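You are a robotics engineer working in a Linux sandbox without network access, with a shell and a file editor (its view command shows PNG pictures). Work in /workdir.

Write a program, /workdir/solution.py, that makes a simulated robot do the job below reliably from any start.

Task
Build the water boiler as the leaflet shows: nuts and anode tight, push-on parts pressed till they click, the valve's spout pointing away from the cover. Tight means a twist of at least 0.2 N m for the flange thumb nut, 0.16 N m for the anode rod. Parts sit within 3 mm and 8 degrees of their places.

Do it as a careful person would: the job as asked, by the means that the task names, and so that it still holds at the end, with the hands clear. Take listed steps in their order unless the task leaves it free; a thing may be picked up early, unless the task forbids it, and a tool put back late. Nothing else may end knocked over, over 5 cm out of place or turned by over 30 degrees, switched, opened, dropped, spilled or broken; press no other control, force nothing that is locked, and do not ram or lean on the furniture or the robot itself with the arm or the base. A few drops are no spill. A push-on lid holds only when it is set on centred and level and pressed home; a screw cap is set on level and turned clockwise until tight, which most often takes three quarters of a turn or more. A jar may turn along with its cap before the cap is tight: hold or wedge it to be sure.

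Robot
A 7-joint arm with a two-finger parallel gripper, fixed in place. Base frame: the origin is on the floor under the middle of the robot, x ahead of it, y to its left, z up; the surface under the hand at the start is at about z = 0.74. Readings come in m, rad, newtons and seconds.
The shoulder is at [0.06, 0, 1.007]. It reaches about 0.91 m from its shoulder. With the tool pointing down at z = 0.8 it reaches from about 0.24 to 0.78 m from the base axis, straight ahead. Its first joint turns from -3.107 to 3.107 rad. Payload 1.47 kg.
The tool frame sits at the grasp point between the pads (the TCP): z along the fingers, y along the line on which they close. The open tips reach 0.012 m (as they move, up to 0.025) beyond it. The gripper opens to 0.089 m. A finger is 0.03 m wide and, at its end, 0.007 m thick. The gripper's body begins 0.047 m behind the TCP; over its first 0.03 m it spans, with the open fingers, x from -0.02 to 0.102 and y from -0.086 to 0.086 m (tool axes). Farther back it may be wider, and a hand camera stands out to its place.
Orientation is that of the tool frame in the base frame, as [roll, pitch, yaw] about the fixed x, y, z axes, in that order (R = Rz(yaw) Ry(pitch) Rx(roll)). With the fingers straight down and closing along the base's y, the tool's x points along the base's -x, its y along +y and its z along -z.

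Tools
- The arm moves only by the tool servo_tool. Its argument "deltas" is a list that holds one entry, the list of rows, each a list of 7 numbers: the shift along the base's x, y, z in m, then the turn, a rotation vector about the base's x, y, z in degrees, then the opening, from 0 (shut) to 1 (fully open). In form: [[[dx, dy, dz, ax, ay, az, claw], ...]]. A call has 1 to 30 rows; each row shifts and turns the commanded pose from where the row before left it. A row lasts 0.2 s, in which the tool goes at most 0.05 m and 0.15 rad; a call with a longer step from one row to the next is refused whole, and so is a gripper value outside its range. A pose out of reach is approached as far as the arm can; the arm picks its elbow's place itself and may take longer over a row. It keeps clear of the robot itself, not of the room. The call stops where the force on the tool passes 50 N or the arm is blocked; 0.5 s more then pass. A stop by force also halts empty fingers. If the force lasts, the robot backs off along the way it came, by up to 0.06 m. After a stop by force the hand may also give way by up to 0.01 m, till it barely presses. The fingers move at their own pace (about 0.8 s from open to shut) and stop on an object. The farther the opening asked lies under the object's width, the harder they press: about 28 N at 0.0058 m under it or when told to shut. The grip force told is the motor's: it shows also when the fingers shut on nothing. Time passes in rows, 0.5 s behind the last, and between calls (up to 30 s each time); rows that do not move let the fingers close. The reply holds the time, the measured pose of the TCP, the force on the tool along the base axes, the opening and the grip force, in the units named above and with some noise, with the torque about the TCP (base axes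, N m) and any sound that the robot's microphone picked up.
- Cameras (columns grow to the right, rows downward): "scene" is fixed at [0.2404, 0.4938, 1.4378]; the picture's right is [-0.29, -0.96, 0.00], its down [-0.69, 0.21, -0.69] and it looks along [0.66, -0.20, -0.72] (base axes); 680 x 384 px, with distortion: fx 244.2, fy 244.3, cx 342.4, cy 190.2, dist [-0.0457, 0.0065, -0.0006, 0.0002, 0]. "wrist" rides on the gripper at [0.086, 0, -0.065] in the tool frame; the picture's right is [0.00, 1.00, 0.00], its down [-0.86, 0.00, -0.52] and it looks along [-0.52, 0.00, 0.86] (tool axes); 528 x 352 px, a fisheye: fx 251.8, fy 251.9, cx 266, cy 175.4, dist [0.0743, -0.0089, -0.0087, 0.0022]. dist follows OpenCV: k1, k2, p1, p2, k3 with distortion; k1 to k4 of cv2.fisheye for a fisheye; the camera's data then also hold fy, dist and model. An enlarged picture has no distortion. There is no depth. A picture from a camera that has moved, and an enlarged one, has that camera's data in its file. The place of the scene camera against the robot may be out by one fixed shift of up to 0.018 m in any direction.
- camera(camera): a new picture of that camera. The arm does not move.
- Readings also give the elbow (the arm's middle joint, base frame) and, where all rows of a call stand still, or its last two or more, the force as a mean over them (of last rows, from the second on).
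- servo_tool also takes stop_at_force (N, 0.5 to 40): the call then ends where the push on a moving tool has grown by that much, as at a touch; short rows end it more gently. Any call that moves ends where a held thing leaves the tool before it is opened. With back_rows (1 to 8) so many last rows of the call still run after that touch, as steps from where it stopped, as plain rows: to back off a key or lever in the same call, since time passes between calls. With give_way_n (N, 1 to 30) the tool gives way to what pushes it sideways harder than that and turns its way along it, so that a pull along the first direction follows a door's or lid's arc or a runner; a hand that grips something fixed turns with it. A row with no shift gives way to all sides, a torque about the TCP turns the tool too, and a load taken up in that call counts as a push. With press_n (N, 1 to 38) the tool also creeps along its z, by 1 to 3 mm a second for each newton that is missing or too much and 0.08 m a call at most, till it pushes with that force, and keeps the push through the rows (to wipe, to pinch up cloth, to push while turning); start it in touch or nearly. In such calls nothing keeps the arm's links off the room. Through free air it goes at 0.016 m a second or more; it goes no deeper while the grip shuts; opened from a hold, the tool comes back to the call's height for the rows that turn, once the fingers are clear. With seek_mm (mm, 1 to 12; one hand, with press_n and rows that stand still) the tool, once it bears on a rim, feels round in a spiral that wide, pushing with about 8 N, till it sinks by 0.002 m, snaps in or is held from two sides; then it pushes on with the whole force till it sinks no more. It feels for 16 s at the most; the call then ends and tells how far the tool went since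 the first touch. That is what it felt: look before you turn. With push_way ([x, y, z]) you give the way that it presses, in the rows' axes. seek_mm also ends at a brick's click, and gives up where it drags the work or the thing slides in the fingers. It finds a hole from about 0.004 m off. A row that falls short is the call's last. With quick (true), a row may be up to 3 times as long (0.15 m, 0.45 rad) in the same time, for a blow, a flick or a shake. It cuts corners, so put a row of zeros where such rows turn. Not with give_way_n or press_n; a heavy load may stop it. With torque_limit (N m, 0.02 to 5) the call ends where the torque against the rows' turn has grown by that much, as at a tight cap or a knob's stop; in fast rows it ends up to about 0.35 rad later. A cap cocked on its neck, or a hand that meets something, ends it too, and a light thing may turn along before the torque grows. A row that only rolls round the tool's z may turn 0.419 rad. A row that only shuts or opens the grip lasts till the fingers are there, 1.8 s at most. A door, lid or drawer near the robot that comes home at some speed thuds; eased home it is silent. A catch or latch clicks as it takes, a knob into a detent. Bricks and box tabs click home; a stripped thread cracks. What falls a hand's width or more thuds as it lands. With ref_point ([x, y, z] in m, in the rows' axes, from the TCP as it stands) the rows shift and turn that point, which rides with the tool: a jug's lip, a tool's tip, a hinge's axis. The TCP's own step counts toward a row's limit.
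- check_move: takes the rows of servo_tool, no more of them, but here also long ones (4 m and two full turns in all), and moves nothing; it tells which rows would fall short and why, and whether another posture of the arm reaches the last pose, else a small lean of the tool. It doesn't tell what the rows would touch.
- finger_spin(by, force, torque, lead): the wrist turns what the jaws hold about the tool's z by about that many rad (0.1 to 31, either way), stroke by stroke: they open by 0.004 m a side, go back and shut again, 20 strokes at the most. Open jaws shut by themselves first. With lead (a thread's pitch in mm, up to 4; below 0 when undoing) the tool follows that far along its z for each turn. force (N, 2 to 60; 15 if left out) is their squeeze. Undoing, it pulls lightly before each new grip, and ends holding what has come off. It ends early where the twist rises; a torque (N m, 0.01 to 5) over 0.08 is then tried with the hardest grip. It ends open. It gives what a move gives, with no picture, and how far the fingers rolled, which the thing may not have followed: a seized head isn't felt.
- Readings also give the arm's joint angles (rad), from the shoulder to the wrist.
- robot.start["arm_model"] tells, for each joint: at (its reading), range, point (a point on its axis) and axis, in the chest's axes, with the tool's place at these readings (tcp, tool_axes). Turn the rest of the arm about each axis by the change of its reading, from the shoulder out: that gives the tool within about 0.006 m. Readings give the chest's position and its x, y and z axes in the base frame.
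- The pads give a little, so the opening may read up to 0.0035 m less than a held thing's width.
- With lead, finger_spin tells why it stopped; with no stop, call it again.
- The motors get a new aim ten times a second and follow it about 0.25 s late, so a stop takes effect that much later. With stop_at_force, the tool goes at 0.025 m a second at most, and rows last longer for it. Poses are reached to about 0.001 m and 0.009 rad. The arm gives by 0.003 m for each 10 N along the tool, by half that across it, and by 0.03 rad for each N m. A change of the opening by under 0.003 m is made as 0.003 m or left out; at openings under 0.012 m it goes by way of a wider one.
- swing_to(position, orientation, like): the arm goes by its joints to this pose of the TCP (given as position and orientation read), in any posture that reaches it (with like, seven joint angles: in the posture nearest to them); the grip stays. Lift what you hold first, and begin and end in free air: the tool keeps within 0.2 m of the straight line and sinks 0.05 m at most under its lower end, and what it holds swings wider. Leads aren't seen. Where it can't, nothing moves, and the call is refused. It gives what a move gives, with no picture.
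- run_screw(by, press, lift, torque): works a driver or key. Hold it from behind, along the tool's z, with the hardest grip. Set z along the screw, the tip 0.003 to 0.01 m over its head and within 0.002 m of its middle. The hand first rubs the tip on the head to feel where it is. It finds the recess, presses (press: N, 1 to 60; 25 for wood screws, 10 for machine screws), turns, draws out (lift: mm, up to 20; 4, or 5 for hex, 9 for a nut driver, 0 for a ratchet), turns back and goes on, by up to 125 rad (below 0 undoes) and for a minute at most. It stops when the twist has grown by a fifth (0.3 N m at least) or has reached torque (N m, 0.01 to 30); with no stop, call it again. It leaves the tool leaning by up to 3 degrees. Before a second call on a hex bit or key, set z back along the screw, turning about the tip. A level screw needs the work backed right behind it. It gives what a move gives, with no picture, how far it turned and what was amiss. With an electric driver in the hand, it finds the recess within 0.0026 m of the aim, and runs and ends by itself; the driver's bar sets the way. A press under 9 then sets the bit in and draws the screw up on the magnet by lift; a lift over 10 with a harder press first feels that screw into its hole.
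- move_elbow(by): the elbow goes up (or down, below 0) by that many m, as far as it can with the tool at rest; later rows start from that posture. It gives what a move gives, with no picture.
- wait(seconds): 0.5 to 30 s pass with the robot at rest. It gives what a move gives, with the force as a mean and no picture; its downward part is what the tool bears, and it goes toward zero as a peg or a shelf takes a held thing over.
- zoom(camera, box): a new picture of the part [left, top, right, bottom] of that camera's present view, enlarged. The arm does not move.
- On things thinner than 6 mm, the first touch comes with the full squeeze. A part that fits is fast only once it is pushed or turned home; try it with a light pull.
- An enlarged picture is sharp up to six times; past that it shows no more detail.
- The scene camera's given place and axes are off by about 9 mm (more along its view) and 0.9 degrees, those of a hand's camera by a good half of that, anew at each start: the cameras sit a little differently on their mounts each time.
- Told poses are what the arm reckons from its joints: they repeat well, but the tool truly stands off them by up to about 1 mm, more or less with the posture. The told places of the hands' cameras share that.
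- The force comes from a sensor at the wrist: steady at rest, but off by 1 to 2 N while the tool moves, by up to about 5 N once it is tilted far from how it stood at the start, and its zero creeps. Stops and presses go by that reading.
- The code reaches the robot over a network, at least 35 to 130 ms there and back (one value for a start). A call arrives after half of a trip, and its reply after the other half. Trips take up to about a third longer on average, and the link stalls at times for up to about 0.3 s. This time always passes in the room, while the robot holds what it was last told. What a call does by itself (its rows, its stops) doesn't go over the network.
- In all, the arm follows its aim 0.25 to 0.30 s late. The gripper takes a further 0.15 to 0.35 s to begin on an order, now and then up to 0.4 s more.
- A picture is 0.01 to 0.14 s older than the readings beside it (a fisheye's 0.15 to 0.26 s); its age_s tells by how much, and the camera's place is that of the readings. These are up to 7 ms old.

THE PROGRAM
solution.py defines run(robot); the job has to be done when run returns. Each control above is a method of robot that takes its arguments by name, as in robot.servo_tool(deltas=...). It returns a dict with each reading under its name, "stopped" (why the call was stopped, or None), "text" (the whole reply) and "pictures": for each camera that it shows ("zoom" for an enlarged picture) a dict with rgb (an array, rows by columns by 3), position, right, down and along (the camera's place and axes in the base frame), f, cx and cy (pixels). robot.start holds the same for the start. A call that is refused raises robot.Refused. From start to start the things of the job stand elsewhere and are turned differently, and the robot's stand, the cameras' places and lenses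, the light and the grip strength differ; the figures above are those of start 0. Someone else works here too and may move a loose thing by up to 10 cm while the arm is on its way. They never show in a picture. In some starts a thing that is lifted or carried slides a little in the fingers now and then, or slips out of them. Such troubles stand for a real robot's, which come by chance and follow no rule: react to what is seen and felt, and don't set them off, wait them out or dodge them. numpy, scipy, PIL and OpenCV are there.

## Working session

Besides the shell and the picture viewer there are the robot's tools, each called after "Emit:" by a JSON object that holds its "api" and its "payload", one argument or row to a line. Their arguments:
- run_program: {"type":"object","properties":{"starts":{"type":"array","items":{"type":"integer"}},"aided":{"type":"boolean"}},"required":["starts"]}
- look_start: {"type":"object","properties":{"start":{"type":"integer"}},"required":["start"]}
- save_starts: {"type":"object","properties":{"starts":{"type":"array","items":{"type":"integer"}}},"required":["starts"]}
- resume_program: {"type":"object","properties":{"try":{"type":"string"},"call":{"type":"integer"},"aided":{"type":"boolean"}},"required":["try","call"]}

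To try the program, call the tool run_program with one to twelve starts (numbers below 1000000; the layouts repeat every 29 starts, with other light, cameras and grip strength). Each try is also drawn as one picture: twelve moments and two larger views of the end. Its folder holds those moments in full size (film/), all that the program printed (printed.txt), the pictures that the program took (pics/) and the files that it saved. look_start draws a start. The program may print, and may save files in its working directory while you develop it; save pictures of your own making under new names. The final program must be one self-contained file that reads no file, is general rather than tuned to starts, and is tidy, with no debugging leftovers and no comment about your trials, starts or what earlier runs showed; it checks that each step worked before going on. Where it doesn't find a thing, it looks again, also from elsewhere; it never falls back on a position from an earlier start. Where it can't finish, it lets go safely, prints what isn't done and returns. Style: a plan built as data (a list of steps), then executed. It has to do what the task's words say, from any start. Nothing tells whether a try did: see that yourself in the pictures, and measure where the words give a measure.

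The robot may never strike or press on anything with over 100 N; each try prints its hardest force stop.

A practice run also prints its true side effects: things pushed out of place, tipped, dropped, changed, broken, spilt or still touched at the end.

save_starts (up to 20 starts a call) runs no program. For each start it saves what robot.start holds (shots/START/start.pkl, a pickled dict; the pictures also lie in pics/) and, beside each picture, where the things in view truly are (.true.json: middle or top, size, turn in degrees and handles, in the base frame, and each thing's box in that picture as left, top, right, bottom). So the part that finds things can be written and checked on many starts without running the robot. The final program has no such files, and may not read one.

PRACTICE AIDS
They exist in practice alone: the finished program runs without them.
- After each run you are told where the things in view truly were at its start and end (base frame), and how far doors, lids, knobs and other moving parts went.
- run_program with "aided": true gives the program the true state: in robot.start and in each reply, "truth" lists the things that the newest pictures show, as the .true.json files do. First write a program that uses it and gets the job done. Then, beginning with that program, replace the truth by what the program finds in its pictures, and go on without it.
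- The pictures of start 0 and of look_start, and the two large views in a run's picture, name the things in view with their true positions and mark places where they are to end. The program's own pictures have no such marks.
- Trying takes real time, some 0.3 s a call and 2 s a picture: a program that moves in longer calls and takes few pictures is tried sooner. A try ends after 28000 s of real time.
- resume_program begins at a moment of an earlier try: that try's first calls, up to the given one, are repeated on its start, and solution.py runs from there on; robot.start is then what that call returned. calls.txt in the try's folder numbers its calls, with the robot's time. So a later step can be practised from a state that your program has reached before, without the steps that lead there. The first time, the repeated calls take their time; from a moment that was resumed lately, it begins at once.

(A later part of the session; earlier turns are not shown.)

```bash
cd /workdir && grep -h -A2 "take.* gasket" runs/016_*/log.txt | grep held; python3 - <<'E'
def sub(p,*pairs):
    s=open(p).read()
    for a,b in pairs:
        assert s.count(a)==1,(p,a,s.count(a)); s=s.replace(a,b)
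    open(p,'w').write(s)
open('ed.py','w').write('''def sub(p,*pairs):
    s=open(p).read()
    for a,b in pairs:
        assert s.count(a)==1,(p,a,s.count(a)); s=s.replace(a,b)
    open(p,'w').write(s)
def swap(p,start,end,new):
    s=open(p).read(); i=s.index(start); j=s.index(end,i+1) if end else len(s); open(p,'w').write(s[:i]+new+s[j:])
''')
from ed import *
sub('ex/devrun.py',("s.n+=1; print(f'  [{s.n}] {name} REFUSED","print(f'  [{s.n}] {name} REFUSED"))
sub('src/20_parts.py',('tube("brown", 4.6, 8.95, 0, 12)','tube("brown", 4.9, 8.85, 0.3, 12)'),
 ('tube("brass", 4.2, 13.3, 0, 14), hole(4.1, 13.8)','tube("brass", 4.4, 13.3, 4.4, 14), tube("brass", 4.4, 8, 0, 4.25), hole(4.3, 13.8)'),
 ('''**dict.fromkeys(["anode cap", "cover", "lamp", "knob", "pipe cap"]''','''**dict.fromkeys(["nut", "anode cap", "cover", "lamp", "knob", "pipe cap"]'''),
 ('["gasket", "bush", "nut", "blue','["gasket", "bush", "blue'),
 ('def resting(kind, rest):','def resting(shape, rest):'),('apply(pose, SHAPES[kind].middle * UP)','apply(pose, shape.middle * UP)'),('apply(pose, SHAPES[kind].skin)','apply(pose, shape.skin)'))
sub('src/60_find.py',('def guesses(self, kind, rest,','def guesses(self, thing, rest,'),('pattern(kind, rest)\n        size = SHAPES[kind].reach','pattern(thing.shape, rest)\n        size = thing.shape.reach'),
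 ('if kind == "leaflet":','if thing.kind == "leaflet":'),('def pattern(kind, rest):','def pattern(shape, rest):'),('shape, pose = SHAPES[kind], resting(kind, rest)','pose = resting(shape, rest)'),('kind == "valve" or any','shape is SHAPES["valve"] or any'))
sub('src/00_head.py',('import dataclass','import dataclass, field'))
sub('src/65_scene.py',('view.guesses(thing.kind,','view.guesses(thing,'),
 ('    trust: float = 0.0\n','    trust: float = 0.0\n    misses: list = field(default_factory=list)   # tool poses at which taking it has failed\n'),
 ('''                if lost and trust > FAIR and not (choosy and doubtful) and not self.is_taken(lost[0], pose):''',
  '''                misled = sum(norm(miss[:2, 3] - pose[:2, 3]) < 0.03 for thing in lost for miss in thing.misses) > 1
                if lost and trust > (SURE if misled else FAIR) and not (choosy and doubtful) and not self.is_taken(lost[0], pose):'''))
sub('src/40_arm.py',('''    def solve(self, pose, near=None):
        """Joint angles that reach the pose with some room to their limits, or None."""''','''    def solve(self, pose, spare=0.12):
        """Joint angles that reach the pose with so many radians to spare, or None."""'''),
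('''        if near is None:
            joints = np.array([heading(behind), 0.1, 0, 1.5, 0, 1.3, 0])
            joints[6] = heading(self.forward(joints)[0][:3, :3].T @ pose[:3, 0])
        else:
            joints = np.array(near, float)
''','''        joints = np.array([heading(behind), 0.1, 0, 1.5, 0, 1.3, 0])
        joints[6] = heading(self.forward(joints)[0][:3, :3].T @ pose[:3, 0])
'''),('if not 0.13 < norm(behind) < 0.73:','if not 0.1 + spare / 3 < norm(behind) < 0.74:'),
('''        if near is None:
            joints[6] = wrap(joints[6])
        room = np.minimum(joints - self.limits[:, 0], self.limits[:, 1] - joints)
        return joints if room.min() > 0.05 and joints[3] > 0.58 and joints[5] > -1.2 and norm(points[3, :2] - MAST) > 0.11 else None
''','''        joints[6] = wrap(joints[6])
        room = np.r_[joints - self.limits[:, 0], self.limits[:, 1] - joints, joints[3] - 0.47, joints[5] + 1.32,
                     3 * (norm(points[3, :2] - MAST) - 0.07)]
        return joints if room.min() > spare else None
'''),
('''        if self.stopped or norm(self.pose[:3, 3] - goal[:3, 3]) > 6 * MM:
            self.lose_aim()
            return False''','''        if self.stopped or norm(self.pose[:3, 3] - goal[:3, 3]) > 4 * MM or norm(turn_between(self.pose, goal)) > 3 * DEG:
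            self.lose_aim()
            return False'''),
('''    def swing(self, goal, joints):''','''    def nudge(self, way):
        """Shifts the aim of a tool that bears on something."""
        self.rows([np.r_[way, 0, 0, 0], STILL, STILL])

    def weigh(self):
        """Comes to rest in free air and takes the force there as the zero for what follows."""
        self.rows([STILL, STILL])
        self.free_force = self.force

    @property
    def push(self):
        return self.force - self.free_force

    def relax(self):
        """Gives way till the tool hardly pushes on anything."""
        for _ in range(5):
            if norm(self.push * [1, 1, 0.5]) > 3:
                self.nudge(self.push * GIVE)
        self.lose_aim()

    def swing(self, goal, joints):'''),
('STILL = np.zeros(6)\n','STILL = np.zeros(6)\nGIVE = np.array([0.2, 0.2, 0.45]) * MM   # how far the arm yields to a newton\n'),
('self.heard, self.tint = "", np.zeros(3)','self.heard, self.tint, self.free_force = "", np.zeros(3), np.zeros(3)'),
('''        return Picture(reply["pictures"]''','''        self.heard += reply["text"]
        return Picture(reply["pictures"]'''))

swap('src/70_plan.py','    fastening: str = "lay"','# ---------------------------------------------------------------- choosing','''    fastening: str = "lay"
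    torque: float = 0.0   # N m
    pitch: float = 0.0    # mm
    turns: int = 24       # how many turns about its axis are as good as each other

    def pose(self, height, yaw=0.0):
        return at(*self.place, height) @ turn(z=yaw)

    def has_entered(self, height):
        return height < self.loose + min(5, (self.entry - self.loose) / 2)


PLAN = [
    Step("gasket", FLANGE, 106, 100, 100),
    Step("element", FLANGE, 113, 43, 43, turns=4),
    *[Step("bush", stud, 144, 116, 116) for stud in STUDS],
    *[Step("nut", stud, 144, 135, 128, "screw", torque=0.3, pitch=1.25) for stud in STUDS],
    Step("anode", ANODE_BOSS, 107, 44, 33.5, "screw", torque=0.25, pitch=1.75),
    Step("thermostat", FLANGE, 137.5, 54.5, 53.5, "click"),
    Step("anode cap", ANODE_BOSS, 122.5, 101, 100, "click"),
    Step("cover", FLANGE, 191, 101, 100, "click", turns=4),
    Step("lamp", LAMP_HOLDER, 110, 101, 100.5, "click"),
    Step("knob", FLANGE, 191, 180, 179, "click"),
    Step("blue collar", COLD_PIPE, 134, 101, 100, "click"),
    Step("red collar", HOT_PIPE, 134, 101, 100, "click"),
    Step("pipe cap", HOT_PIPE, 134, 118, 114, "click"),
    Step("valve", COLD_PIPE, 134, 118, 114, "click", turns=1),
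]
HOVER = 22   # mm over the entry, where a part and its place are measured

# The solids that a part is held by, if not its first one.
HANDLES = {"element": [2], "anode": [1], "thermostat": [1], "cover": [1], "lamp": [1], "valve": [0, 1]}
# Height and opening at which the finger tips press on parts that have something standing in their middle.
PRESS_SPOTS = {"thermostat": (0.105, 0.015), "cover": (0.078, 0.02), "blue collar": (0.011, 0.025), "red collar": (0.011, 0.025)}
EITHER_WAY_UP = {"gasket", "bush", "blue collar", "red collar"}


''')
s=open('src/70_plan.py').read(); i=s.rindex('HANDLES = {'); j=s.index('PAD_SPOTS = '); open('src/70_plan.py','w').write(s[:i]+s[j:])
swap('src/70_plan.py','    def __init__(self, arm, relief, thing, targets, slant):','    def attitudes','''    def __init__(self, arm, relief, thing, targets, slant=(-50, 60), headroom=APPROACH):
        """slant holds the least and most lean of the tool at a target, in degrees; below zero the camera is on
        the low side. headroom is the height from which the tool has to come straight down there."""
        self.arm, self.relief, self.thing, self.targets = arm, relief, thing, targets
        self.slant, self.headroom = np.array(slant) * DEG, max(headroom, APPROACH)
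        self.strains = {}

    def strain(self, tool, headroom):
        """A cost for the arm's posture at a pose that it comes to from straight above."""
        key = (headroom, *np.rint(tool[:3, 3] / 0.01), *np.rint(tool[:3, 1:3].ravel() * 20))
        if key not in self.strains:
            solve, self.strains[key] = self.arm.kinematics.solve, np.inf
            low = solve(tool)
            if low is not None and self.relief.room(self.arm.kinematics.forearm(low), 16).min() > 0.01:
                high = solve(shift(z=headroom) @ tool)
                if high is not None and np.abs(high - low).max() < 1.2:
                    self.strains[key] = (1.5 * (solve(shift(z=max(TABLE_Z + 0.19 - tool[2, 3], 0)) @ tool) is None)
                                         + 0.05 * low[6] ** 2 + Kinematics.TWIST @ low ** 2
                                         + 2 * max(0.9 - low[3], low[3] - 2.7, abs(low[6]) - 2.6, -0.5 - low[5], 0))
        return self.strains[key]

    def cost_at(self, part, grip, opening, headroom=APPROACH):
        tool = part @ inverse(grip)
        cost = self.relief.crowding(tool, opening)
        if np.isfinite(cost):
            eye = apply(tool, self.arm.mount[:3, 3]) + 0.05 * UP
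            cost += self.strain(tool, headroom) + self.relief.hides(apply(tool, 0.02 * UP), eye)
        return cost

    def best_target(self, grip, width):
        """The lowest cost of letting go with a grip, and the target that has it."""
        costs = [self.cost_at(target, grip, width + RELEASE_GAP, self.headroom) + 0.002 * k for k, target in enumerate(self.targets)]
        return min(costs), self.targets[np.argmin(costs)]

''')
sub('src/70_plan.py',('PAD_SPOTS = np','APPROACH, RELEASE_GAP = 0.06, 0.009\nPAD_SPOTS = np'),
('''                    yield lean ** 2 + 2.5 * abs(slant) + 6 * closing[2] ** 2 + endwise * (31 - 30 * endwise), tool, width, bearing''',
'''                    missed = sum(norm(turn_between(miss, tool)) < 30 * DEG for miss in self.thing.misses)
                    cost = lean ** 2 + 2.5 * abs(slant) + 6 * closing[2] ** 2 + endwise * (31 - 30 * endwise) + 2 * missed
                    yield cost, tool, width, bearing'''),
('width + gap, TABLE_Z + 0.18)','width + gap)'),
('''                leaving = [self.cost_at(target, grip, width + 0.009, TABLE_Z + 0.2) + 0.002 * k for k, target in enumerate(self.targets)]
                if np.isfinite(min(leaving)):
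                    found += 1
                    if not best or cost + min(leaving) < best.cost:
                        best = Grasp(cost + min(leaving), grip, self.targets[np.argmin(leaving)], width, opening)''',
'''                leaving, target = self.best_target(grip, width)
                if np.isfinite(leaving):
                    found += 1
                    if not best or cost + leaving < best.cost:
                        best = Grasp(cost + leaving, grip, target, width, opening)'''))

sub('src/75_pilot.py',('view.guesses(thing.kind,','view.guesses(thing,'),('resting(thing.kind, RESTS','resting(thing.shape, RESTS'),('self.arm.kinematics.solve(goal), self','self.arm.kinematics.solve(goal, 0), self'),
('''        done = self.arm.move(*poses, **options)
        self.check_hold()
        if not done:
            raise Trouble(f"the arm did not get where it was going ({self.arm.stopped})")
''','''        arm = self.arm
        for _ in range(3):
            done = arm.move(*poses, **options)
            self.check_hold()
            if done:
                return
            if arm.stopped and "left the tool" not in arm.stopped:
                break
            poses = poses[np.argmin([norm(pose - arm.pose).sum() for pose in poses]):]
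        raise Trouble(f"the arm did not get where it was going ({arm.stopped})")
'''))
E
cat > src/80_build.py <<'E'
# ---------------------------------------------------------------- taking and setting down

SQUEEZE, GASKET_SQUEEZE = 0.008, 0.015
SQUEEZED_GASKET = Shape(tube("black", 21.5, 28.9, 0, 12, np.diag([1, 0.745, 1, 1])))
EASY = 7   # the cost above which a part is rather moved first than taken as it lies


class Handler(Pilot):
    """Takes things, watches how they sit in the fingers, and moves them about on the table."""

    def take(self, thing, grasp):
        arm, scene = self.arm, self.scene
        thing.misses.append(thing.pose @ inverse(grasp.grip))
        arm.opening = grasp.opening
        self.travel(shift(z=APPROACH) @ thing.pose @ inverse(grasp.grip))
        arm.weigh()
        picture = arm.look(ball(thing.middle, 1.1 * thing.shape.reach + 0.008))
        if picture.sees(thing.skin[::7], scene.solids(thing)).mean() > 0.4:
            seen, trust = measure([picture], thing, thing.pose, scene.solids(thing), 4)
            if trust < 0.35:
                thing.trust = 0.0
                raise Trouble(f"the {thing.kind} is no longer where it was")
            pads = apply(inverse(grasp.grip), 0.018 * UP)
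            slide = (apply(seen, pads) - apply(thing.pose, pads)) * [1, 1, 0]
            thing.pose = shift(*slide) @ turn_about(apply(thing.pose, pads), turn_between(thing.pose, seen) * UP) @ thing.pose
        tool = thing.pose @ inverse(grasp.grip)
        self.glide(shift(z=0.045) @ tool, rest=0)
        if not arm.move(tool, step=0.005, stop_at_force=7) and arm.pose[2, 3] - tool[2, 3] > 2 * MM:
            raise Trouble(f"the fingers met something on the way to the {thing.kind}")
        arm.fingers(grasp.width - (GASKET_SQUEEZE if thing.kind == "gasket" else SQUEEZE))
        arm.rows([STILL])
        if arm.reply["finger_force"] < 0.8 or (thing.kind != "gasket" and abs(arm.width + MM - grasp.width) > 3.5 * MM):
            arm.fingers(max(grasp.opening, arm.width + RELEASE_GAP))
            raise Trouble(f"the fingers did not close on the {thing.kind} as they should")
        self.held, self.grip, self.span = thing, inverse(arm.pose) @ thing.pose, grasp.width
        self.grip[1, 3] = grasp.grip[1, 3]
        if not arm.move(shift(z=0.01) @ arm.aim, step=0.005, rest=0, stop_at_force=10):
            self.check_hold()
            if "force" in (arm.stopped or ""):
                self.release()
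                raise Trouble(f"the {thing.kind} is stuck")
        thing.misses.pop()

    def held_solid(self):
        """The held part's shape and its pose in the tool frame."""
        if self.held.kind == "gasket" and self.span > 0.03:
            return SQUEEZED_GASKET, self.grip @ turn(z=heading(self.grip[1, :3]) - np.pi / 2)
        return self.held.shape, self.grip

    def look_at_held(self, *also):
        """Sees how the part sits in the fingers, as it may have slid or swung; the picture holds other points too."""
        arm, (shape, grip) = self.arm, self.held_solid()
        arm.weigh()
        self.check_hold()
        picture = arm.look(np.vstack([apply(arm.pose @ grip, ball(shape.middle, shape.reach + 0.008)), *also]))
        axes, others = turn(z=heading(picture.tool[:3, 1]) - np.pi / 2), self.scene.solids(self.held)
        pads = UP * apply(inverse(grip), 0.018 * UP)
        # One picture tells distance poorly, so short parts are taken to slide downward only.
        ahead = 1.0 if self.held.kind in ("anode", "thermostat", "element", "cover", "valve") else 0.02
        tries = [(0, (1.5 * ahead, 1, 2.5, 0.5, 3 * ahead, 3)), (0, (4 * ahead, 1, 7, 0.5, 9, 5))]
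        tries += [(swing, (4 * ahead, 1, 5, 0.5, 9, 3)) for swing in (-20, 20, -40, 40, -60, -80)]
        best, change = -1.0, np.eye(4)
        for swing, play in tries:
            guess = picture.tool @ turn_about(apply(grip, pads), (0, swing * DEG, 0)) @ grip
            seen, share = fit_shape([picture], shape, guess, play, axes, others, pads)
            if share > best + (0.25 if swing else 0.12):
                best, change = share, inverse(picture.tool) @ seen @ inverse(grip)
            if best > 0.7:
                break
        self.grip = change @ self.grip
        return picture

    def release(self):
        arm, thing = self.arm, self.held
        arm.relax()
        thing.pose, self.held = arm.pose @ self.grip, None
        arm.fingers(self.span + RELEASE_GAP)

    def lower(self, depth, force=5):
        """Goes down by up to depth, till something is touched."""
        self.arm.move(shift(z=-depth) @ self.arm.aim, step=0.005, rest=0, free=False, stop_at_force=force)
        self.check_hold()

    def set_down(self, target):
        thing = self.held
        self.travel(shift(z=0.025) @ target @ inverse(self.grip))
        self.look_at_held()
        self.glide(shift(z=0.01) @ target @ inverse(self.grip), rest=0)
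        self.lower(0.02, 4)
        self.release()
        thing.pose = target
        self.rise(0.05)

    def resting_places(self, thing):
        """Lists of poses on the table to which a thing might be moved, the most useful first."""
        spots, spins = self.scene.free_spots(thing), np.arange(0, 360, 30) * DEG
        if thing.kind not in PEGS:
            yield from ([standing_at(*spot, yaw=yaw) for yaw in spins] for spot in spots)
            if tilt(thing.pose) < 20 * DEG:
                return
        lying = lying_frame(thing.pose).T @ pose_of(rotation=thing.pose[:3, :3]) if abs(thing.pose[2, 2]) < 0.7 else turn(y=np.pi / 2)
        lying = shift(*-apply(lying, thing.shape.middle)[:2], -apply(lying, thing.shape.skin)[:, 2].min()) @ lying
        judge = GraspPlanner(self.arm, self.scene.relief(thing), thing, [])
        head = thing.shape.solids[HANDLES.get(thing.kind, [0])[-1]]
        from_head = inverse(shift(*apply(lying, head.high * UP) + 0.03 * UP) @ hand_down(np.pi, 50 * DEG)) @ lying
        for spot in spots:
            poses = [standing_at(*spot, yaw=yaw) @ lying for yaw in spins]
            costs = np.array([judge.cost_at(pose, from_head, 0.05) for pose in poses])
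            yield [poses[k] for k in np.argsort(costs) if costs[k] <= costs.min() + 0.7]

    def restage(self, thing):
        """Moves a thing to a free spot where it is easier to take; returns False if it cannot be taken."""
        relief = self.scene.relief(thing)
        if GraspPlanner(self.arm, relief, thing, [thing.pose], (-60, 60)).best():
            for targets in self.resting_places(thing):
                grasp = GraspPlanner(self.arm, relief, thing, targets).best()
                if grasp:
                    self.take(thing, grasp)
                    self.set_down(grasp.target)
                    return True
        return False

    def put_aside(self):
        """Sets the held part down on the table in any way that its grip allows."""
        thing, relief = self.held, self.scene.relief(self.held)
        for targets in [*self.resting_places(thing), [thing.pose]]:
            raised = [shift(z=0.003) @ target for target in targets]
            cost, target = GraspPlanner(self.arm, relief, thing, raised).best_target(self.grip, self.span)
            if np.isfinite(cost):
                return self.set_down(shift(z=-0.003) @ target)
        raise Trouble(f"no place was found for the {thing.kind}")

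    def recover(self):
        """Gets the hand clear and empty after a trouble."""
        for _ in range(3):
            try:
                self.arm.move(shift(z=0.04) @ self.arm.aim, step=0.01, stop_at_force=15)
                self.check_hold()
                return self.held and self.put_aside()
            except Trouble as trouble:
                print(f"While getting clear: {trouble}.")
        if self.held:
            self.arm.move(shift(z=-0.3) @ self.arm.aim, step=0.01, free=False, stop_at_force=5)
            self.release()
            self.arm.move(shift(z=0.06) @ self.arm.aim)


# ---------------------------------------------------------------- building

ATTEMPTS = 8
HARDEST_PRESS = 41


class Builder(Handler):
    """Carries out the steps of the plan."""

    def planner(self, step, thing):
        targets = [self.scene.tank.pose @ step.pose(step.loose, 2 * np.pi * k / step.turns) for k in range(step.turns)]
        slant = (-50 if step.part in PEGS else -20, 20)
        return GraspPlanner(self.arm, self.scene.relief(thing), thing, targets, slant, (step.entry + HOVER - step.loose) * MM)

    def fetch(self, step, thing):
        """Takes the part in a way that it can be put in its place; returns its pose there."""
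        scene, moved_away, restaged = self.scene, [thing], 0
        while True:
            self.locate(thing)
            if thing.kind in EITHER_WAY_UP and thing.pose[:3, 2] @ (UP - level(self.polar(thing.middle)[1]) / 2) < 0:
                thing.pose = thing.pose @ turn_about(thing.shape.middle, (np.pi, 0, 0))
            grasp = self.planner(step, thing).best()
            if (grasp.cost > EASY and not restaged if grasp else restaged < 4) and self.restage(thing):
                restaged += 1
            elif grasp:
                self.take(thing, grasp)
                return grasp.target
            else:
                gaps = {t: t.shape.distance(t.pose, thing.skin).min() - (t.skin[:, 2].max() - TABLE_Z) / 2
                        for t in scene.things if t.trust and t.kind in PARTS and t not in moved_away}
                moved_away.append(next((t for t in sorted(gaps, key=gaps.get) if gaps[t] < 0.035 and self.restage(t)), None))
                if not moved_away[-1]:
                    raise Trouble(f"no way was found to take the {step.part}")

    def clear_round_tank(self, step):
        """Moves the parts that the hand could no longer get at once this step is done."""
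        scene, tank = self.scene, self.scene.tank
        coming = SHAPES[step.part], tank.pose @ step.pose(step.home)
        for thing in scene.things:
            if thing.trust and thing.kind in PARTS - {step.part} and norm(thing.middle[:2] - coming[1][:2, 3]) < 0.2:
                relief = Relief(scene.ground, [coming, *scene.solids(thing, lost=True)])
                if not GraspPlanner(self.arm, relief, thing, [thing.pose], (-30, 30)).best():
                    self.locate(thing)
                    self.restage(thing)

    def look_at_tank(self, step, others):
        """The tank's pose as seen from where the hand is; the scene follows if it has been pushed a little."""
        tank, mouth = self.scene.tank, step.pose(step.entry)[:3, 3]
        picture = self.arm.look(ball(apply(tank.pose, mouth * [1, 1, 0] + 0.11 * UP), 0.11))
        fits = [fit_shape([picture], tank.shape, tank.pose, play, None, others, mouth)
                for play in ((2, 2, 1, 0.1, 0.1, 0.3), (9, 9, 1, 0.1, 0.1, 3))]
        pose, share = fits[fits[1][1] > fits[0][1] + 0.05]
        if share < 0.4:
            tank.trust = 0.0
            raise Trouble("the tank is no longer where it was")
        if norm(apply(pose, tank.shape.skin) - tank.skin).max() > 3.5 * MM:
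            tank.pose = standing_at(*pose[:2, 3], tank.pose[2, 3], heading(pose[:3, 0]))
        return pose

    def sight(self, step):
        """Measures the held part and what takes it in one picture; returns the tank's pose to go by."""
        tank = self.scene.tank
        picture = self.look_at_held(ball((tank.pose @ step.pose(step.entry - 10))[:3, 3], 0.04))
        shape, grip = self.held_solid()
        others = [(shape, picture.tool @ grip)]
        pose = self.look_at_tank(step, others)
        socket = [s for s in tank.shape.solids if norm(s.place[:2, 3] / MM - step.place) < 1]
        others.append((Shape(*[s for s in tank.shape.solids if s not in socket]), pose))
        return fit_shape([picture], Shape(*socket), pose, (0.8, 0.8, 0, 0, 0, 0), picture.camera, others)[0]

    def insert(self, step, target):
        """Lowers the held part into its place, feeling for the way where it catches."""
        arm, tank = self.arm, self.scene.tank.pose

        def tool(height):
            return tank @ step.pose(height, yaw) @ inverse(self.grip)

        def foot():
            return (inverse(tank) @ arm.pose @ self.grip)[2, 3] / MM

        yaw = self.turn_on_tank(step, target)
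        for _ in range(4):
            self.travel(tool(step.entry + HOVER))
            before, tank = self.grip, self.sight(step)
            if norm(turn_between(before, self.grip)) > 7 * DEG:
                cost, target = self.planner(step, self.held).best_target(self.grip, self.span)
                if not np.isfinite(cost):
                    raise Trouble(f"the {step.part} has swung in the fingers")
                yaw = self.turn_on_tank(step, target)
                continue
            self.glide(tool(step.entry + 12), tool(step.entry + 4), step=0.01)
            for _ in range(3):
                self.lower((foot() - step.home + 4) * MM)
                caught = foot()
                if step.has_entered(caught):
                    return
                arm.rows([STILL] * 10, press_n=8, seek_mm=3, push_way=[0, 0, -1])
                arm.relax()
                self.check_hold()
                if caught - foot() < 1.5:
                    break
            self.rise((step.entry + HOVER - foot()) * MM)
        raise Trouble(f"the {step.part} did not go into its place")

    def turn_on_tank(self, step, pose):
        """The allowed turn of a part about its axis that is nearest to its pose."""
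        pitch = 2 * np.pi / step.turns
        return pitch * round(heading((inverse(self.scene.tank.pose) @ pose)[:3, 0]) / pitch)

    def has_clicked(self):
        return "snap" in self.arm.heard or "click" in self.arm.heard

    def press(self):
        """Presses straight down, harder and harder, till the part clicks or slides in the fingers."""
        arm, start = self.arm, self.arm.pose[2, 3]
        for _ in range(20):
            if self.has_clicked() or arm.push[2] > HARDEST_PRESS or start - arm.pose[2, 3] > (4 if self.held else 12) * MM:
                break
            arm.nudge(np.r_[(arm.push * GIVE)[:2], -np.clip((HARDEST_PRESS - arm.push[2]) / 5, 1.3, 2.5) * MM])
        arm.relax()

    def come_over(self, thing, height, opening):
        """Brings the tool over a part in its place; returns its pose with the tips that high over the part's foot."""
        arm, relief = self.arm, self.scene.relief(thing)
        tips, outward = apply(thing.pose, height * UP), self.polar(thing.middle)[1]
        tools = [shift(*tips) @ hand_down(outward + yaw * DEG) @ shift(z=-tip_depth(opening)) for yaw in range(-150, 151, 15)]
        tools.sort(key=lambda tool: min(relief.crowding(tool, opening), 9) + 0.3 * norm(turn_between(arm.pose, tool)))
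        tool = next((tool for tool in tools if arm.kinematics.solve(shift(z=0.04) @ tool) is not None), None)
        if tool is None:
            raise Trouble(f"the {thing.kind} is out of reach")
        arm.fingers(opening)
        self.travel(shift(z=0.04) @ tool)
        arm.weigh()
        return tool

    def inspect(self, step, thing, height):
        """Looks at a part in its place, where it should be at this height; returns how high it is seen to be."""
        tank, yaw = self.scene.tank, self.turn_on_tank(step, thing.pose)
        seat = self.look_at_tank(step, [(thing.shape, thing.pose)])
        picture, others = self.arm.look(ball(thing.middle, thing.shape.reach + 0.025)), [(tank.shape, seat)]
        axes = turn(z=heading(thing.middle - picture.eye))
        pose, share = fit_shape([picture], thing.shape, seat @ step.pose(height, yaw), (0.02, 1, 5, 2, 2, 4), axes, others)
        thing.pose = seat @ step.pose(height, yaw)
        return (inverse(seat) @ pose)[2, 3] / MM, tilt(pose), share, colour_match([picture], thing.shape, pose, others)

    def screw(self, step, thing):
        arm, head = self.arm, thing.shape.solids[HANDLES.get(thing.kind, [0])[0]]
        tool = self.come_over(thing, head.high - 0.009, 2 * head.radius + 0.012)
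        arm.move(tool, step=0.005, stop_at_force=7)
        for _ in range(6):
            arm.call("finger_spin", by=31, lead=step.pitch, torque=step.torque)
            arm.lose_aim()
            arm.opening = arm.width
            if arm.width < 2 * head.radius:
                raise Trouble(f"the {step.part} is not on its thread")
            if "rose to the torque" in (arm.stopped or ""):
                return
        raise Trouble(f"the {step.part} did not get tight")

    def press_home(self, step, thing):
        height, opening = PRESS_SPOTS.get(thing.kind, (2 * thing.shape.middle[2], 0.0))
        self.come_over(thing, height, opening)
        self.lower(0.05)
        self.press()
        if not self.has_clicked():
            raise Trouble(f"the {step.part} did not click")

    def is_on_place(self, step, thing):
        """Looks whether a part that was last seen near its place sits there; one that is caught there can be taken again."""
        tank = self.scene.tank
        if thing.pose is None or norm((inverse(tank.pose) @ thing.pose)[:2, 3] / MM - step.place) > 20:
            return False
        yaw, thing.trust = self.turn_on_tank(step, thing.pose), 0.0
        thing.pose = tank.pose @ step.pose(step.entry, yaw)
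        self.come_over(thing, 2 * thing.shape.middle[2], FULL_OPENING)
        seat = self.look_at_tank(step, [(thing.shape, thing.pose)])
        picture = self.arm.look(ball((seat @ step.pose(step.entry))[:3, 3], thing.shape.reach + 0.035))
        others, axes = [(tank.shape, seat)], turn(z=heading(thing.middle - picture.eye))
        for height in np.linspace(step.home, step.entry, 6):
            pose, share = fit_shape([picture], thing.shape, seat @ step.pose(height, yaw), (0.1, 2, 5, 5, 5, 6), axes, others)
            trust = share * np.sqrt(min(1, colour_match([picture], thing.shape, pose, others) / 0.6))
            if trust > max(FAIR, thing.trust):
                thing.pose, thing.trust = pose, trust
        return bool(thing.trust) and step.has_entered((inverse(seat) @ thing.pose)[2, 3] / MM) and tilt(thing.pose) < 8 * DEG

    def attempt(self, step, thing):
        arm, scene = self.arm, self.scene
        if not scene.tank.trust:
            self.locate(scene.tank)
        if not self.is_on_place(step, thing):
            if step.part == "cover":
                self.clear_round_tank(step)
            target = self.fetch(step, thing)
            arm.heard = ""
            self.insert(step, target)
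            if step.fastening == "click" and tilt(arm.pose) > 155 * DEG:
                self.press()
            self.release()
            self.rise(0.04)
        if step.fastening == "screw":
            self.screw(step, thing)
            self.rise(0.045)
        elif step.fastening == "click" and not self.has_clicked():
            self.press_home(step, thing)
            self.rise(0.03)
        arm.fingers(max(arm.opening, 0.05))
        self.inspect(step, thing, step.home)
        scene.things.remove(thing)
        scene.tank.shape = scene.tank.shape.joined(thing.shape, step.pose(step.home, self.turn_on_tank(step, thing.pose)))

    def persist(self, name, action):
        """Repeats an action till it goes through without trouble; returns whether it did."""
        for count in range(ATTEMPTS):
            try:
                action(count)
                return True
            except Trouble as trouble:
                print(f"{name}: {trouble}.")
                self.recover()
        return False

    def build(self, step):
        thing = max(self.scene.of_kind(step.part), key=lambda t: t.trust)
        return self.persist(step.part, lambda _: self.attempt(step, thing))

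    def withdraw(self):
        self.arm.move(shift(z=0.05) @ self.arm.aim, stop_at_force=15)


def run(robot):
    builder, steps = Builder(robot), list(PLAN)
    if builder.persist("survey", lambda count: builder.survey(count * 7 * DEG)):
        while steps and builder.build(steps[0]):
            print(f"The {steps.pop(0).part} is in place.")
    builder.withdraw()
    print("Not done: " + ", ".join(step.part for step in steps) if steps else "The boiler is built.")
E
python3 - <<'E'
from ed import *
sub('ex/hook.py',("_wrap(Builder,'take'","_wrap(Handler,'take'"),("_wrap(Builder,'release'","_wrap(Handler,'release'"),
("    B=G.get('B')\n","    B=G.get('B'); TRACE.append((_n(),reply['time'],s.pose,s.joints,s.force,s.width,reply['finger_force']))\n"),("REC=[];","REC=[]; TRACE=[];"),("dict(rec=REC,","dict(rec=REC,trace=TRACE,"))
open('ex/hook.py','a').write('''
_wrap(Builder,'inspect',post=lambda s,r,step,t,h:print(f'   INSPECT {step.part} dz {r[0]-h:.1f} tilt {r[1]/DEG:.1f} share {r[2]:.2f} colour {r[3]:.2f}',_truth(t.kind,t.middle)))
_wrap(Builder,'is_on_place',post=lambda s,r,step,t:r and print('   IS ON PLACE',t.trust))
_wrap(Arm,'nudge',post=lambda s,r,w:print('      nudge',(w/MM).round(1),'->',s.push.round(1),'z',round(s.pose[2,3]/MM,1)))
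def _step(s,step): print(f'=== {step.part} [{_n()}] t',s.arm.reply['time'],'cpu',round(time.process_time()-G['t0'])); _dump()
_wrap(Builder,'build',_step)
_wrap(Builder,'survey',post=lambda s,r,*a:print('survey',' '.join(f'{t.kind}:{t.trust:.2f}' for t in s.scene.things)))
_wrap(Builder,'__init__',post=lambda s,r,robot:G.update(B=s))
_wrap(Trouble,'__init__',lambda s,m:print(f'TROUBLE[{_n()}]',m,[f.name for f in traceback.extract_stack()[-7:-2]]))
_run=run
def run(robot):
    cv2.setNumThreads(1); G['R']=Spy(robot); G['t0']=time.process_time()
    try: _run(G['R'])
    except Exception: print('CRASH',traceback.format_exc()); _print(traceback.format_exc()[-300:])
    _dump()
''')
open('ex/r1.py','w').write("PLAN[:]=[s for s in PLAN if s.part not in('bush','nut') or s.place==STUDS[0]]\n")
sub('src/75_pilot.py',('self.held = self.grip = None','self.held = self.grip = self.span = None   # the part in the fingers, its pose in the tool frame, its width'))
sub('ex/plan.py',("        try: B.fetch(st,t)\n","""        try:
            if st.part=='cover': B.clear_round_tank(st)
            B.fetch(st,t)
"""))
E
./mk.sh ex/hook.py ex/r1.py && timeout 570 python3 ex/plan.py 7 10 18 23 24 4
```

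```text
   held w 0.0456 3.2 f [-0.4  0.  -0.4] q [-0.16  0.77 -0.07  1.48  0.06  0.89  0.28]
   held w 0.0476 1.9 f [-0.4  0.  -0.2] q [ 0.25  0.18 -0.04  2.47  0.04  0.4  -0.17]
   held w 0.0475 1.0 f [-0.1 -0.1  0.1] q [-0.67  0.84 -0.11  1.37  0.1   0.94  0.76]
10 thermostat[0/0r:2.7 > 40/-48:4.4]5s lamp[0/0r:1.1 > 60/-29:5.0]1s valve[5/5:1.4 > -40/51r:4.5 > 0/0:0.6]6s | total 55
7 bush[5/5e:2.6 > 0/0:0.8 > 0/0:0.7 > 0/0:0.7 > FAIL]4s nut[0/0:1.7]5s nut[0/0:1.1 > 0/0:1.0 > 0/0:1.0 > 0/0:1.0 > thermostat 0/0e:2.0 > FAIL]10s anode[5/5r:3.7 > 0/0:0.7 > 0/0:0.7 > 0/0:0.7 > FAIL]5s lamp[50/-38:5.9]0s valve[60/-32:5.1 > 0/0:0.6]3s | total 60
18 nut[-10/-10:2.2]6s anode[-10/-10r:1.8 > 50/-36:4.2]3s thermostat[0/0r:0.9 > 50/-38:3.9]1s cover[0/0:0.8]5s lamp[15/15e:6.8 > 50/-38:6.5]6s valve[50/-42r:5.5 > 0/0:0.8]2s | total 55
23 gasket[15/15:4.8]1s bush[40/40:5.5 > 0/0:1.0]10s anode[0/0:0.8 > 40/-43:3.8]1s thermostat[0/0e:1.8 > 60/-28:3.6]3s lamp[0/0:1.5 > 40/-50:7.6]2s blue collar[20/20:5.5]2s red collar[5/5:1.9]5s valve[10/10:1.3 > -40/51r:4.5 > 0/0:0.8]5s | total 57
4 nut[-5/-5:8.3 > 0/0:0.9]7s anode[0/0:0.7 > 40/-35:3.6]1s thermostat[5/5r:1.1 > 40/-49:4.6]1s anode cap[10/10:1.2]5s cover[5/5:1.2]6s lamp[0/0:1.3 > 60/-29:5.3]1s valve[50/-42r:4.5 > 0/0:0.7]4s | total 58
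24 gasket[-30/-30:4.6 > 0/0:3.2]13s bush[-30/-30:5.0 > 0/0:1.0]14s anode[-10/-10e:3.7 > 40/-43:4.0]4s thermostat[40/-49:4.1]0s cover[0/0:0.8]16s lamp[5/5e:2.5 > 50/-39:6.3]3s knob[FAIL]12s valve[-40/50r:4.4 > 0/0:0.7]3s | total 95
```

```bash
cd /workdir && sed -i 's/(-50\*DEG,20\*DEG)/(-50,20)/; s/(-50\*DEG,60\*DEG)/(-50,60)/; s/G.strain(tool,.92)/G.strain(tool,.06)/; s/,w+.009,.94)/,w+.009,(st.entry+22-st.loose)*MM if name=="direct" else .06)/' ex/why.py && python3 ex/why.py 24 knob; cat > /tmp/a.py <<'E'
src=open('/workdir/ex/plan.py').read(); exec(src[:src.index('def one')])
B=builder(7); T=B.scene.tank.pose; K=B.arm.kinematics; print(K.limits.T,K.shoulder)
rel=B.scene.relief()
for pl in STUDS+[ANODE_BOSS,HOT_PIPE,COLD_PIPE]:
    p=apply(T,np.r_[pl,140]*MM); r,a=B.polar(p); print(pl,p,r,a/DEG)
    for yaw in(0,90):
        t=shift(*p)@hand_down(a+yaw*DEG); q=K.solve(t,-1); print('   ',q,K.solve(t) is not None,K.solve(shift(z=.06)@t,-1),rel.crowding(t,.03))
E
python3 /tmp/a.py
```

```text
r (np.float64(0.23209161622083338), np.float64(0.16071620891618424)) head -9.208360470240166 tilt 0.00011459665254114654 [0.289  0.0371 0.7494] [('tank', np.float64(0.033))]
direct {('side', 'crowd'): 344, ('side', 'reach'): 88}
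stage {('side', 'crowd'): 465, ('side', 'reach'): 111}
[[-3.0543 -2.0246 -3.0543 -0.0524 -3.0543 -1.6581 -3.0543]
 [ 3.0543  2.0595  3.0543  3.1591  3.0543  3.1067  3.0543]] [0.06   0.0001 1.0071]
(-112, -42) [0.4689 0.1672 0.8802] 0.4417220490491511 22.22432179021462
    [ 0.3878  0.0241 -0.      2.2803  0.      0.837  -0.0002] True [ 0.3878 -0.0617 -0.      2.1914  0.      1.0117 -0.0002] 0.0
    [ 0.3881  0.024   0.      2.2804  0.      0.837  -1.5707] True [ 0.3881 -0.0619  0.      2.1916  0.      1.0117 -1.5707] 0.0
(-28, 42) [0.5448 0.0758 0.8802] 0.49065500979277255 8.871843478068596
    [ 0.1548  0.1726  0.      2.0929  0.      0.8759 -0.0002] True [ 0.1548  0.0956 -0.      2.0067  0.      1.0392 -0.0002] 0.0
    [ 0.1551  0.1725  0.      2.0931  0.      0.8758 -1.5707] True [ 0.155   0.0954  0.      2.0069  0.      1.0391 -1.5707] 0.0
(-112, 42) [0.5525 0.1594 0.8802] 0.5176706670622753 17.92352680768811
    [ 0.3128  0.254   0.      1.9826  0.      0.9047 -0.0002] True [ 0.3128  0.1824 -0.      1.8959  0.      1.0631 -0.0002] 0.0
    [ 0.313   0.2538  0.      1.9828  0.      0.9047 -1.5707] True [ 0.313   0.1822  0.      1.8961  0.      1.0631 -1.5707] 0.0
(-28, -42) [0.4611 0.0835 0.8802] 0.40972891979237364 11.749388341506508
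    [ 0.205  -0.076  -0.      2.3951  0.      0.8223 -0.0002] True [ 0.205  -0.1672 -0.      2.3024  0.      1.0062 -0.0002] 0.0
    [ 0.2053 -0.0761  0.      2.3952  0.      0.8223 -1.5707] True [ 0.2053 -0.1673  0.      2.3026  0.      1.0062 -1.5707] 0.0
(52, 20) [ 0.5155 -0.0019  0.8802] 0.45549023632981955 -0.24572575946542075
    [-0.0043  0.0663 -0.      2.2291  0.      0.8461 -0.0002] True [-0.0043 -0.0172 -0.      2.1413  0.      1.0173 -0.0002] 0.0
    [-0.0041  0.0661  0.      2.2293  0.      0.846  -1.5707] True [-0.0041 -0.0174  0.      2.1415  0.      1.0173 -1.5707] 0.0
(122, 50) [ 0.5389 -0.0743  0.8802] 0.4846379320761201 -8.833916912768972
    [-0.1542  0.1545  0.      2.1168  0.      0.8701 -0.0002] True [-0.1542  0.0763 -0.      2.0304  0.      1.0347 -0.0002] 2.0
    [-0.154   0.1543  0.      2.117   0.      0.8701 -1.5707] True [-0.154   0.0762  0.      2.0306  0.      1.0346 -1.5707] 0.8
(122, -50) [ 0.4393 -0.0651  0.8802] 0.3848771391059731 -9.750980827651174
    [-0.1703 -0.1567 -0.      2.4807  0.      0.8175 -0.0002] True [-0.1703 -0.2517 -0.      2.3845  0.      1.0086 -0.0002] 2.0
    [-0.1699 -0.1569  0.      2.4808  0.      0.8175 -1.5707] True [-0.1699 -0.2518  0.      2.3846  0.      1.0086 -1.5707] 0.8
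```

```bash
cd /workdir && cat > /tmp/a.py <<'E'
src=open('/workdir/ex/plan.py').read(); exec(src[:src.index('def one')])
B=builder(7); print([(t.kind,round(tilt(t.pose)/DEG),round(t.skin[:,2].min()/MM-740,1),round(t.trust,2)) for t in B.scene.things if t.kind in('bush','nut','anode')])
B=builder(24); t=B.scene.of_kind('knob')[0]; rel=B.scene.relief(t); K=B.arm.kinematics; print(inverse(B.scene.tank.pose)@np.r_[t.middle,1])
G=GraspPlanner(B.arm,rel,t,[t.pose],(-60,60)); n=0
for c,att,w,b in sorted(G.attitudes(),key=lambda o:o[0]):
    for gc,g in G.grips(att,w,b):
        tool=t.pose@inverse(g)
        if np.isfinite(rel.crowding(tool,w+.008)):
            q=K.solve(tool,-1); print(round(c,2),tool[:3,2],round(norm(apply(tool,WRIST)-K.shoulder),3),q,None if q is None else round(rel.room(K.forearm(q),16).min(),3),G.strain(tool,.06)); n+=1; break
    if n>12: break
E
python3 /tmp/a.py | sed 's/np.float64//g'
```

```text
[('anode', 84, (0.6), (0.7)), ('bush', 0, (0.1), (0.83)), ('bush', 0, (-0.0), (0.83)), ('bush', 0, (0.1), (0.78)), ('bush', 91, (-0.5), (0.6)), ('nut', 0, (0.0), (0.77)), ('nut', 0, (0.1), (0.76)), ('nut', 0, (-0.3), (0.68)), ('nut', 95, (-0.3), (0.56))]
[-0.0549 -0.1396  0.0084  1.    ]
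0.0 [ 0.  0. -1.] 0.226 [ 0.183  -0.3553 -0.0001  3.1038  0.0002  0.3932 -2.4352] -0.117 inf
0.0 [ 0.  0. -1.] 0.232 [ 0.1606 -0.3279 -0.0001  3.083   0.0002  0.3866 -2.6321] -0.117 inf
0.0 [ 0.  0. -1.] 0.232 [ 0.1606 -0.3279 -0.0001  3.083   0.0002  0.3866 -2.8066] -0.117 inf
0.0 [ 0.  0. -1.] 0.232 [ 0.1606 -0.3278 -0.0001  3.0829  0.0002  0.3866 -2.9811] -0.117 inf
0.0 [ 0.  0. -1.] 0.232 [ 0.1607 -0.3278 -0.0001  3.0829  0.0002  0.3866  3.1275] -0.117 inf
0.0 [ 0.  0. -1.] 0.232 [ 0.1607 -0.3278 -0.      3.0829  0.0002  0.3866  2.953 ] -0.117 inf
0.0 [ 0.  0. -1.] 0.232 [ 0.1607 -0.3278 -0.      3.0829  0.0002  0.3866  2.7785] -0.117 inf
0.0 [ 0.  0. -1.] 0.229 [ 0.1518 -0.3429 -0.      3.0945  0.0002  0.3901  2.5951] -0.117 inf
0.23 [ 0.0668 -0.056  -0.9962] 0.21 [ 0.2017 -0.4165  0.0453  3.1576 -0.1515  0.3525 -2.0588] -0.174 inf
0.23 [ 0.0755 -0.0436 -0.9962] 0.215 [ 0.1466 -0.3832  0.04    3.1408 -0.1327  0.3201 -2.3091] -0.143 inf
0.23 [-0.0755  0.0436 -0.9962] 0.24 [ 0.1821 -0.3516 -0.0195  3.0547  0.1003  0.5081 -2.5433] -0.073 inf
0.23 [ 0.0819 -0.0298 -0.9962] 0.212 [ 0.1477 -0.3893  0.0326  3.1496 -0.104   0.3073 -2.5161] -0.143 inf
0.23 [-0.0819  0.0298 -0.9962] 0.249 [ 0.1569 -0.3084 -0.0145  3.0224  0.0758  0.5058 -2.717 ] -0.054 inf
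```

```bash
cd /workdir && python3 - <<'E'
from ed import *
sub('src/40_arm.py',('''        return np.vstack([ball(points[4] + way, 0.05) for way in (0.045 * axes[5], -0.045 * axes[5], *np.outer(np.arange(5), 0.06 * back))])''',
'''        ways = (0.045 * axes[5], -0.045 * axes[5], *np.outer(np.arange(5), 0.06 * back))
        skin = np.vstack([ball(points[4] + way, 0.05) for way in ways])
        return skin[norm(skin[:, :2] - self.shoulder[:2]) > 0.11]'''),
('Points on the wrist\'s housing and the forearm.','Points on the wrist\'s housing and the forearm, but for those by the shoulder, which the robot minds itself.'),
('        self.shoulder = self.points[0]\n','        self.shoulder = self.points[0]\n        self.limits[3, 1] += 0.08   # the elbow needs less to spare where it folds\n'))
sub('src/70_plan.py',('forearm(low), 16).min() > 0.01','forearm(low), 16).min(initial=1) > 0.01'))
sub('src/75_pilot.py',('''        if thing.pose is not None:
            last = thing.middle
''','''        if thing.pose is not None:
            if thing.trust < SURE or is_toppled(thing.kind, thing.pose):
                thing.trust = 0.0
            last = thing.middle
'''))
sub('src/80_build.py',('''            yield from ([standing_at(*spot, yaw=yaw) for yaw in spins] for spot in spots)
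''','''            for drop, spot in itertools.product((0, 0.008, 0.016), spots):
                yield [standing_at(*spot, TABLE_Z + drop, yaw) for yaw in spins]
'''),
('''        self.lower(0.02, 4)
        self.release()
        thing.pose = target
''','''        self.lower(min(0.02, apply(self.arm.pose, hand_at(self.span).tips)[:, 2].min() - TABLE_Z - MM), 4)
        self.release()
        thing.pose = shift(z=TABLE_Z - apply(target, thing.shape.skin)[:, 2].min()) @ target
'''))
open('/tmp/a.py','w').write('''
src=open('/workdir/ex/plan.py').read(); exec(src[:src.index('def one')])
B=builder(7)
for st in PLAN:
    t=max(B.scene.of_kind(st.part),key=lambda t:t.trust)
    if st.part=='anode': break
    B.scene.things.remove(t); B.scene.tank.shape=B.scene.tank.shape.joined(t.shape,st.pose(st.home))
print(B.scene.free_spots(t))
T=next(B.resting_places(t)); print([round(heading(p[:3,2])/DEG) for p in T]); t.pose=T[0]; print(t.pose)
''' + open('ex/why.py').read().split('st.pose(st.home))\n')[1].replace('collections.','__import__("collections").'))
E
python3 /tmp/a.py | sed 's/np.float64//g'; timeout 500 python3 ex/plan.py 7 24
```

```text
[array([ 0.64, -0.22]), array([ 0.46, -0.46]), array([ 0.3 , -0.54])]
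[0, 30, 60, 90, 120, 150, 180, -150, -120, -90, -60, -30]
[[ 0.0962  0.      0.9954  0.5957]
 [-0.0001  1.      0.     -0.22  ]
 [-0.9954 -0.0001  0.0962  0.7473]
 [ 0.      0.      0.      1.    ]]
r ((0.6203579692403413), (-0.36269495629710147)) head 20.78089024650575 tilt 84.47691604783405 [ 0.64   -0.22    0.7516] [('rack', (0.066))]
direct {('side', 'crowd'): 10, ('side', 'reach'): 5, ('side', 'nogrip'): 6}
stage {('side', 'ok'): 63, ('side', 'reach'): 43, ('end', 'part'): 2, ('side', 'part'): 11, ('side', 'crowd'): 55, ('end', 'ok'): 23, ('side', 'nogrip'): 52, ('end', 'crowd'): 5, ('end', 'reach'): 2}
24 gasket[-20/-20:5.9]2s anode[-10/-10e:3.7 > 40/-43:4.0]5s thermostat[40/-49:4.1]0s cover[0/0:0.8]9s lamp[0/0e:2.3 > 50/-39:5.7]3s knob[0/0:2.1]5s valve[-40/50r:4.4 > 0/0:0.7]4s | total 60
7 bush[5/5e:2.6 > 60/-31:6.0 > 0/0:0.9]6s nut[0/0:1.7]6s nut[0/0:1.1 > 60/-35r:7.6 > 0/0:0.9]7s anode[5/5r:3.7 > 0/0:0.7 > 0/0:0.7 > 0/0:0.7 > FAIL]6s thermostat[0/0e:2.1 > 40/-50:4.1]5s lamp[50/-38:5.9]0s valve[60/-32:5.1 > 0/0:0.6]3s | total 66
```

```bash
cd /workdir && python3 - <<'E'
from ed import *
sub('src/65_scene.py',('np.argsort(cost)[:400]]','np.argsort(cost)[:700]]'),('return spots[:3]','return spots[:8]'))
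sub('src/80_build.py',('itertools.product((0, 0.008, 0.016), spots)','itertools.product((0, 0.008, 0.016), spots[:4])'),
('''        for spot in spots:
            poses = [standing_at(*spot, yaw=yaw) @ lying for yaw in spins]
            costs = np.array([judge.cost_at(pose, from_head, 0.05) for pose in poses])
            yield [poses[k] for k in np.argsort(costs) if costs[k] <= costs.min() + 0.7]
''','''        poses = [[standing_at(*spot, yaw=yaw) @ lying for yaw in spins] for spot in spots]
        costs = np.array([[judge.cost_at(pose, from_head, 0.05) + 0.1 * k for pose in row] for k, row in enumerate(poses)])
        for row in sorted(range(len(spots)), key=lambda row: costs[row].min()):
            yield [poses[row][k] for k in np.argsort(costs[row]) if costs[row, k] <= costs[row].min() + 0.7]
'''))
E
./mk.sh ex/hook.py ex/r1.py; timeout 500 python3 ex/plan.py 7 27 19 21
```

```text
27 anode[-15/-15e:4.6 > 40/-43:3.7]2s thermostat[0/0e:2.6 > 40/-50:4.3]6s lamp[0/0:0.9 > 50/-40:6.8]1s valve[-30/60r:4.4 > 0/0:0.6]3s | total 52
7 bush[5/5e:2.6 > 60/-31:6.0 > 0/0:0.9]7s nut[0/0:1.7]6s nut[0/0:1.0 > 60/-35:5.0 > 0/0:0.9]8s anode[5/5r:3.7 > 40/-44:3.9]7s thermostat[0/0e:2.1 > 40/-50:4.1]5s lamp[50/-38:5.9]0s valve[60/-32:5.1 > 0/0:0.6]3s | total 68
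19 nut[0/0:1.6]5s anode[0/0:0.8 > 50/-34:3.5]1s thermostat[0/0e:1.8 > 60/-30:3.7]4s lamp[50/-40:6.3]0s valve[-30/61r:5.1 > 0/0:0.7]3s | total 54
21 anode[50/-34:5.6]0s thermostat[5/5:1.0 > 50/-40:3.9]1s lamp[10/10e:3.3 > 50/-35:5.0]3s valve[-40/53r:5.0 > 0/0:0.7]3s | total 52
```

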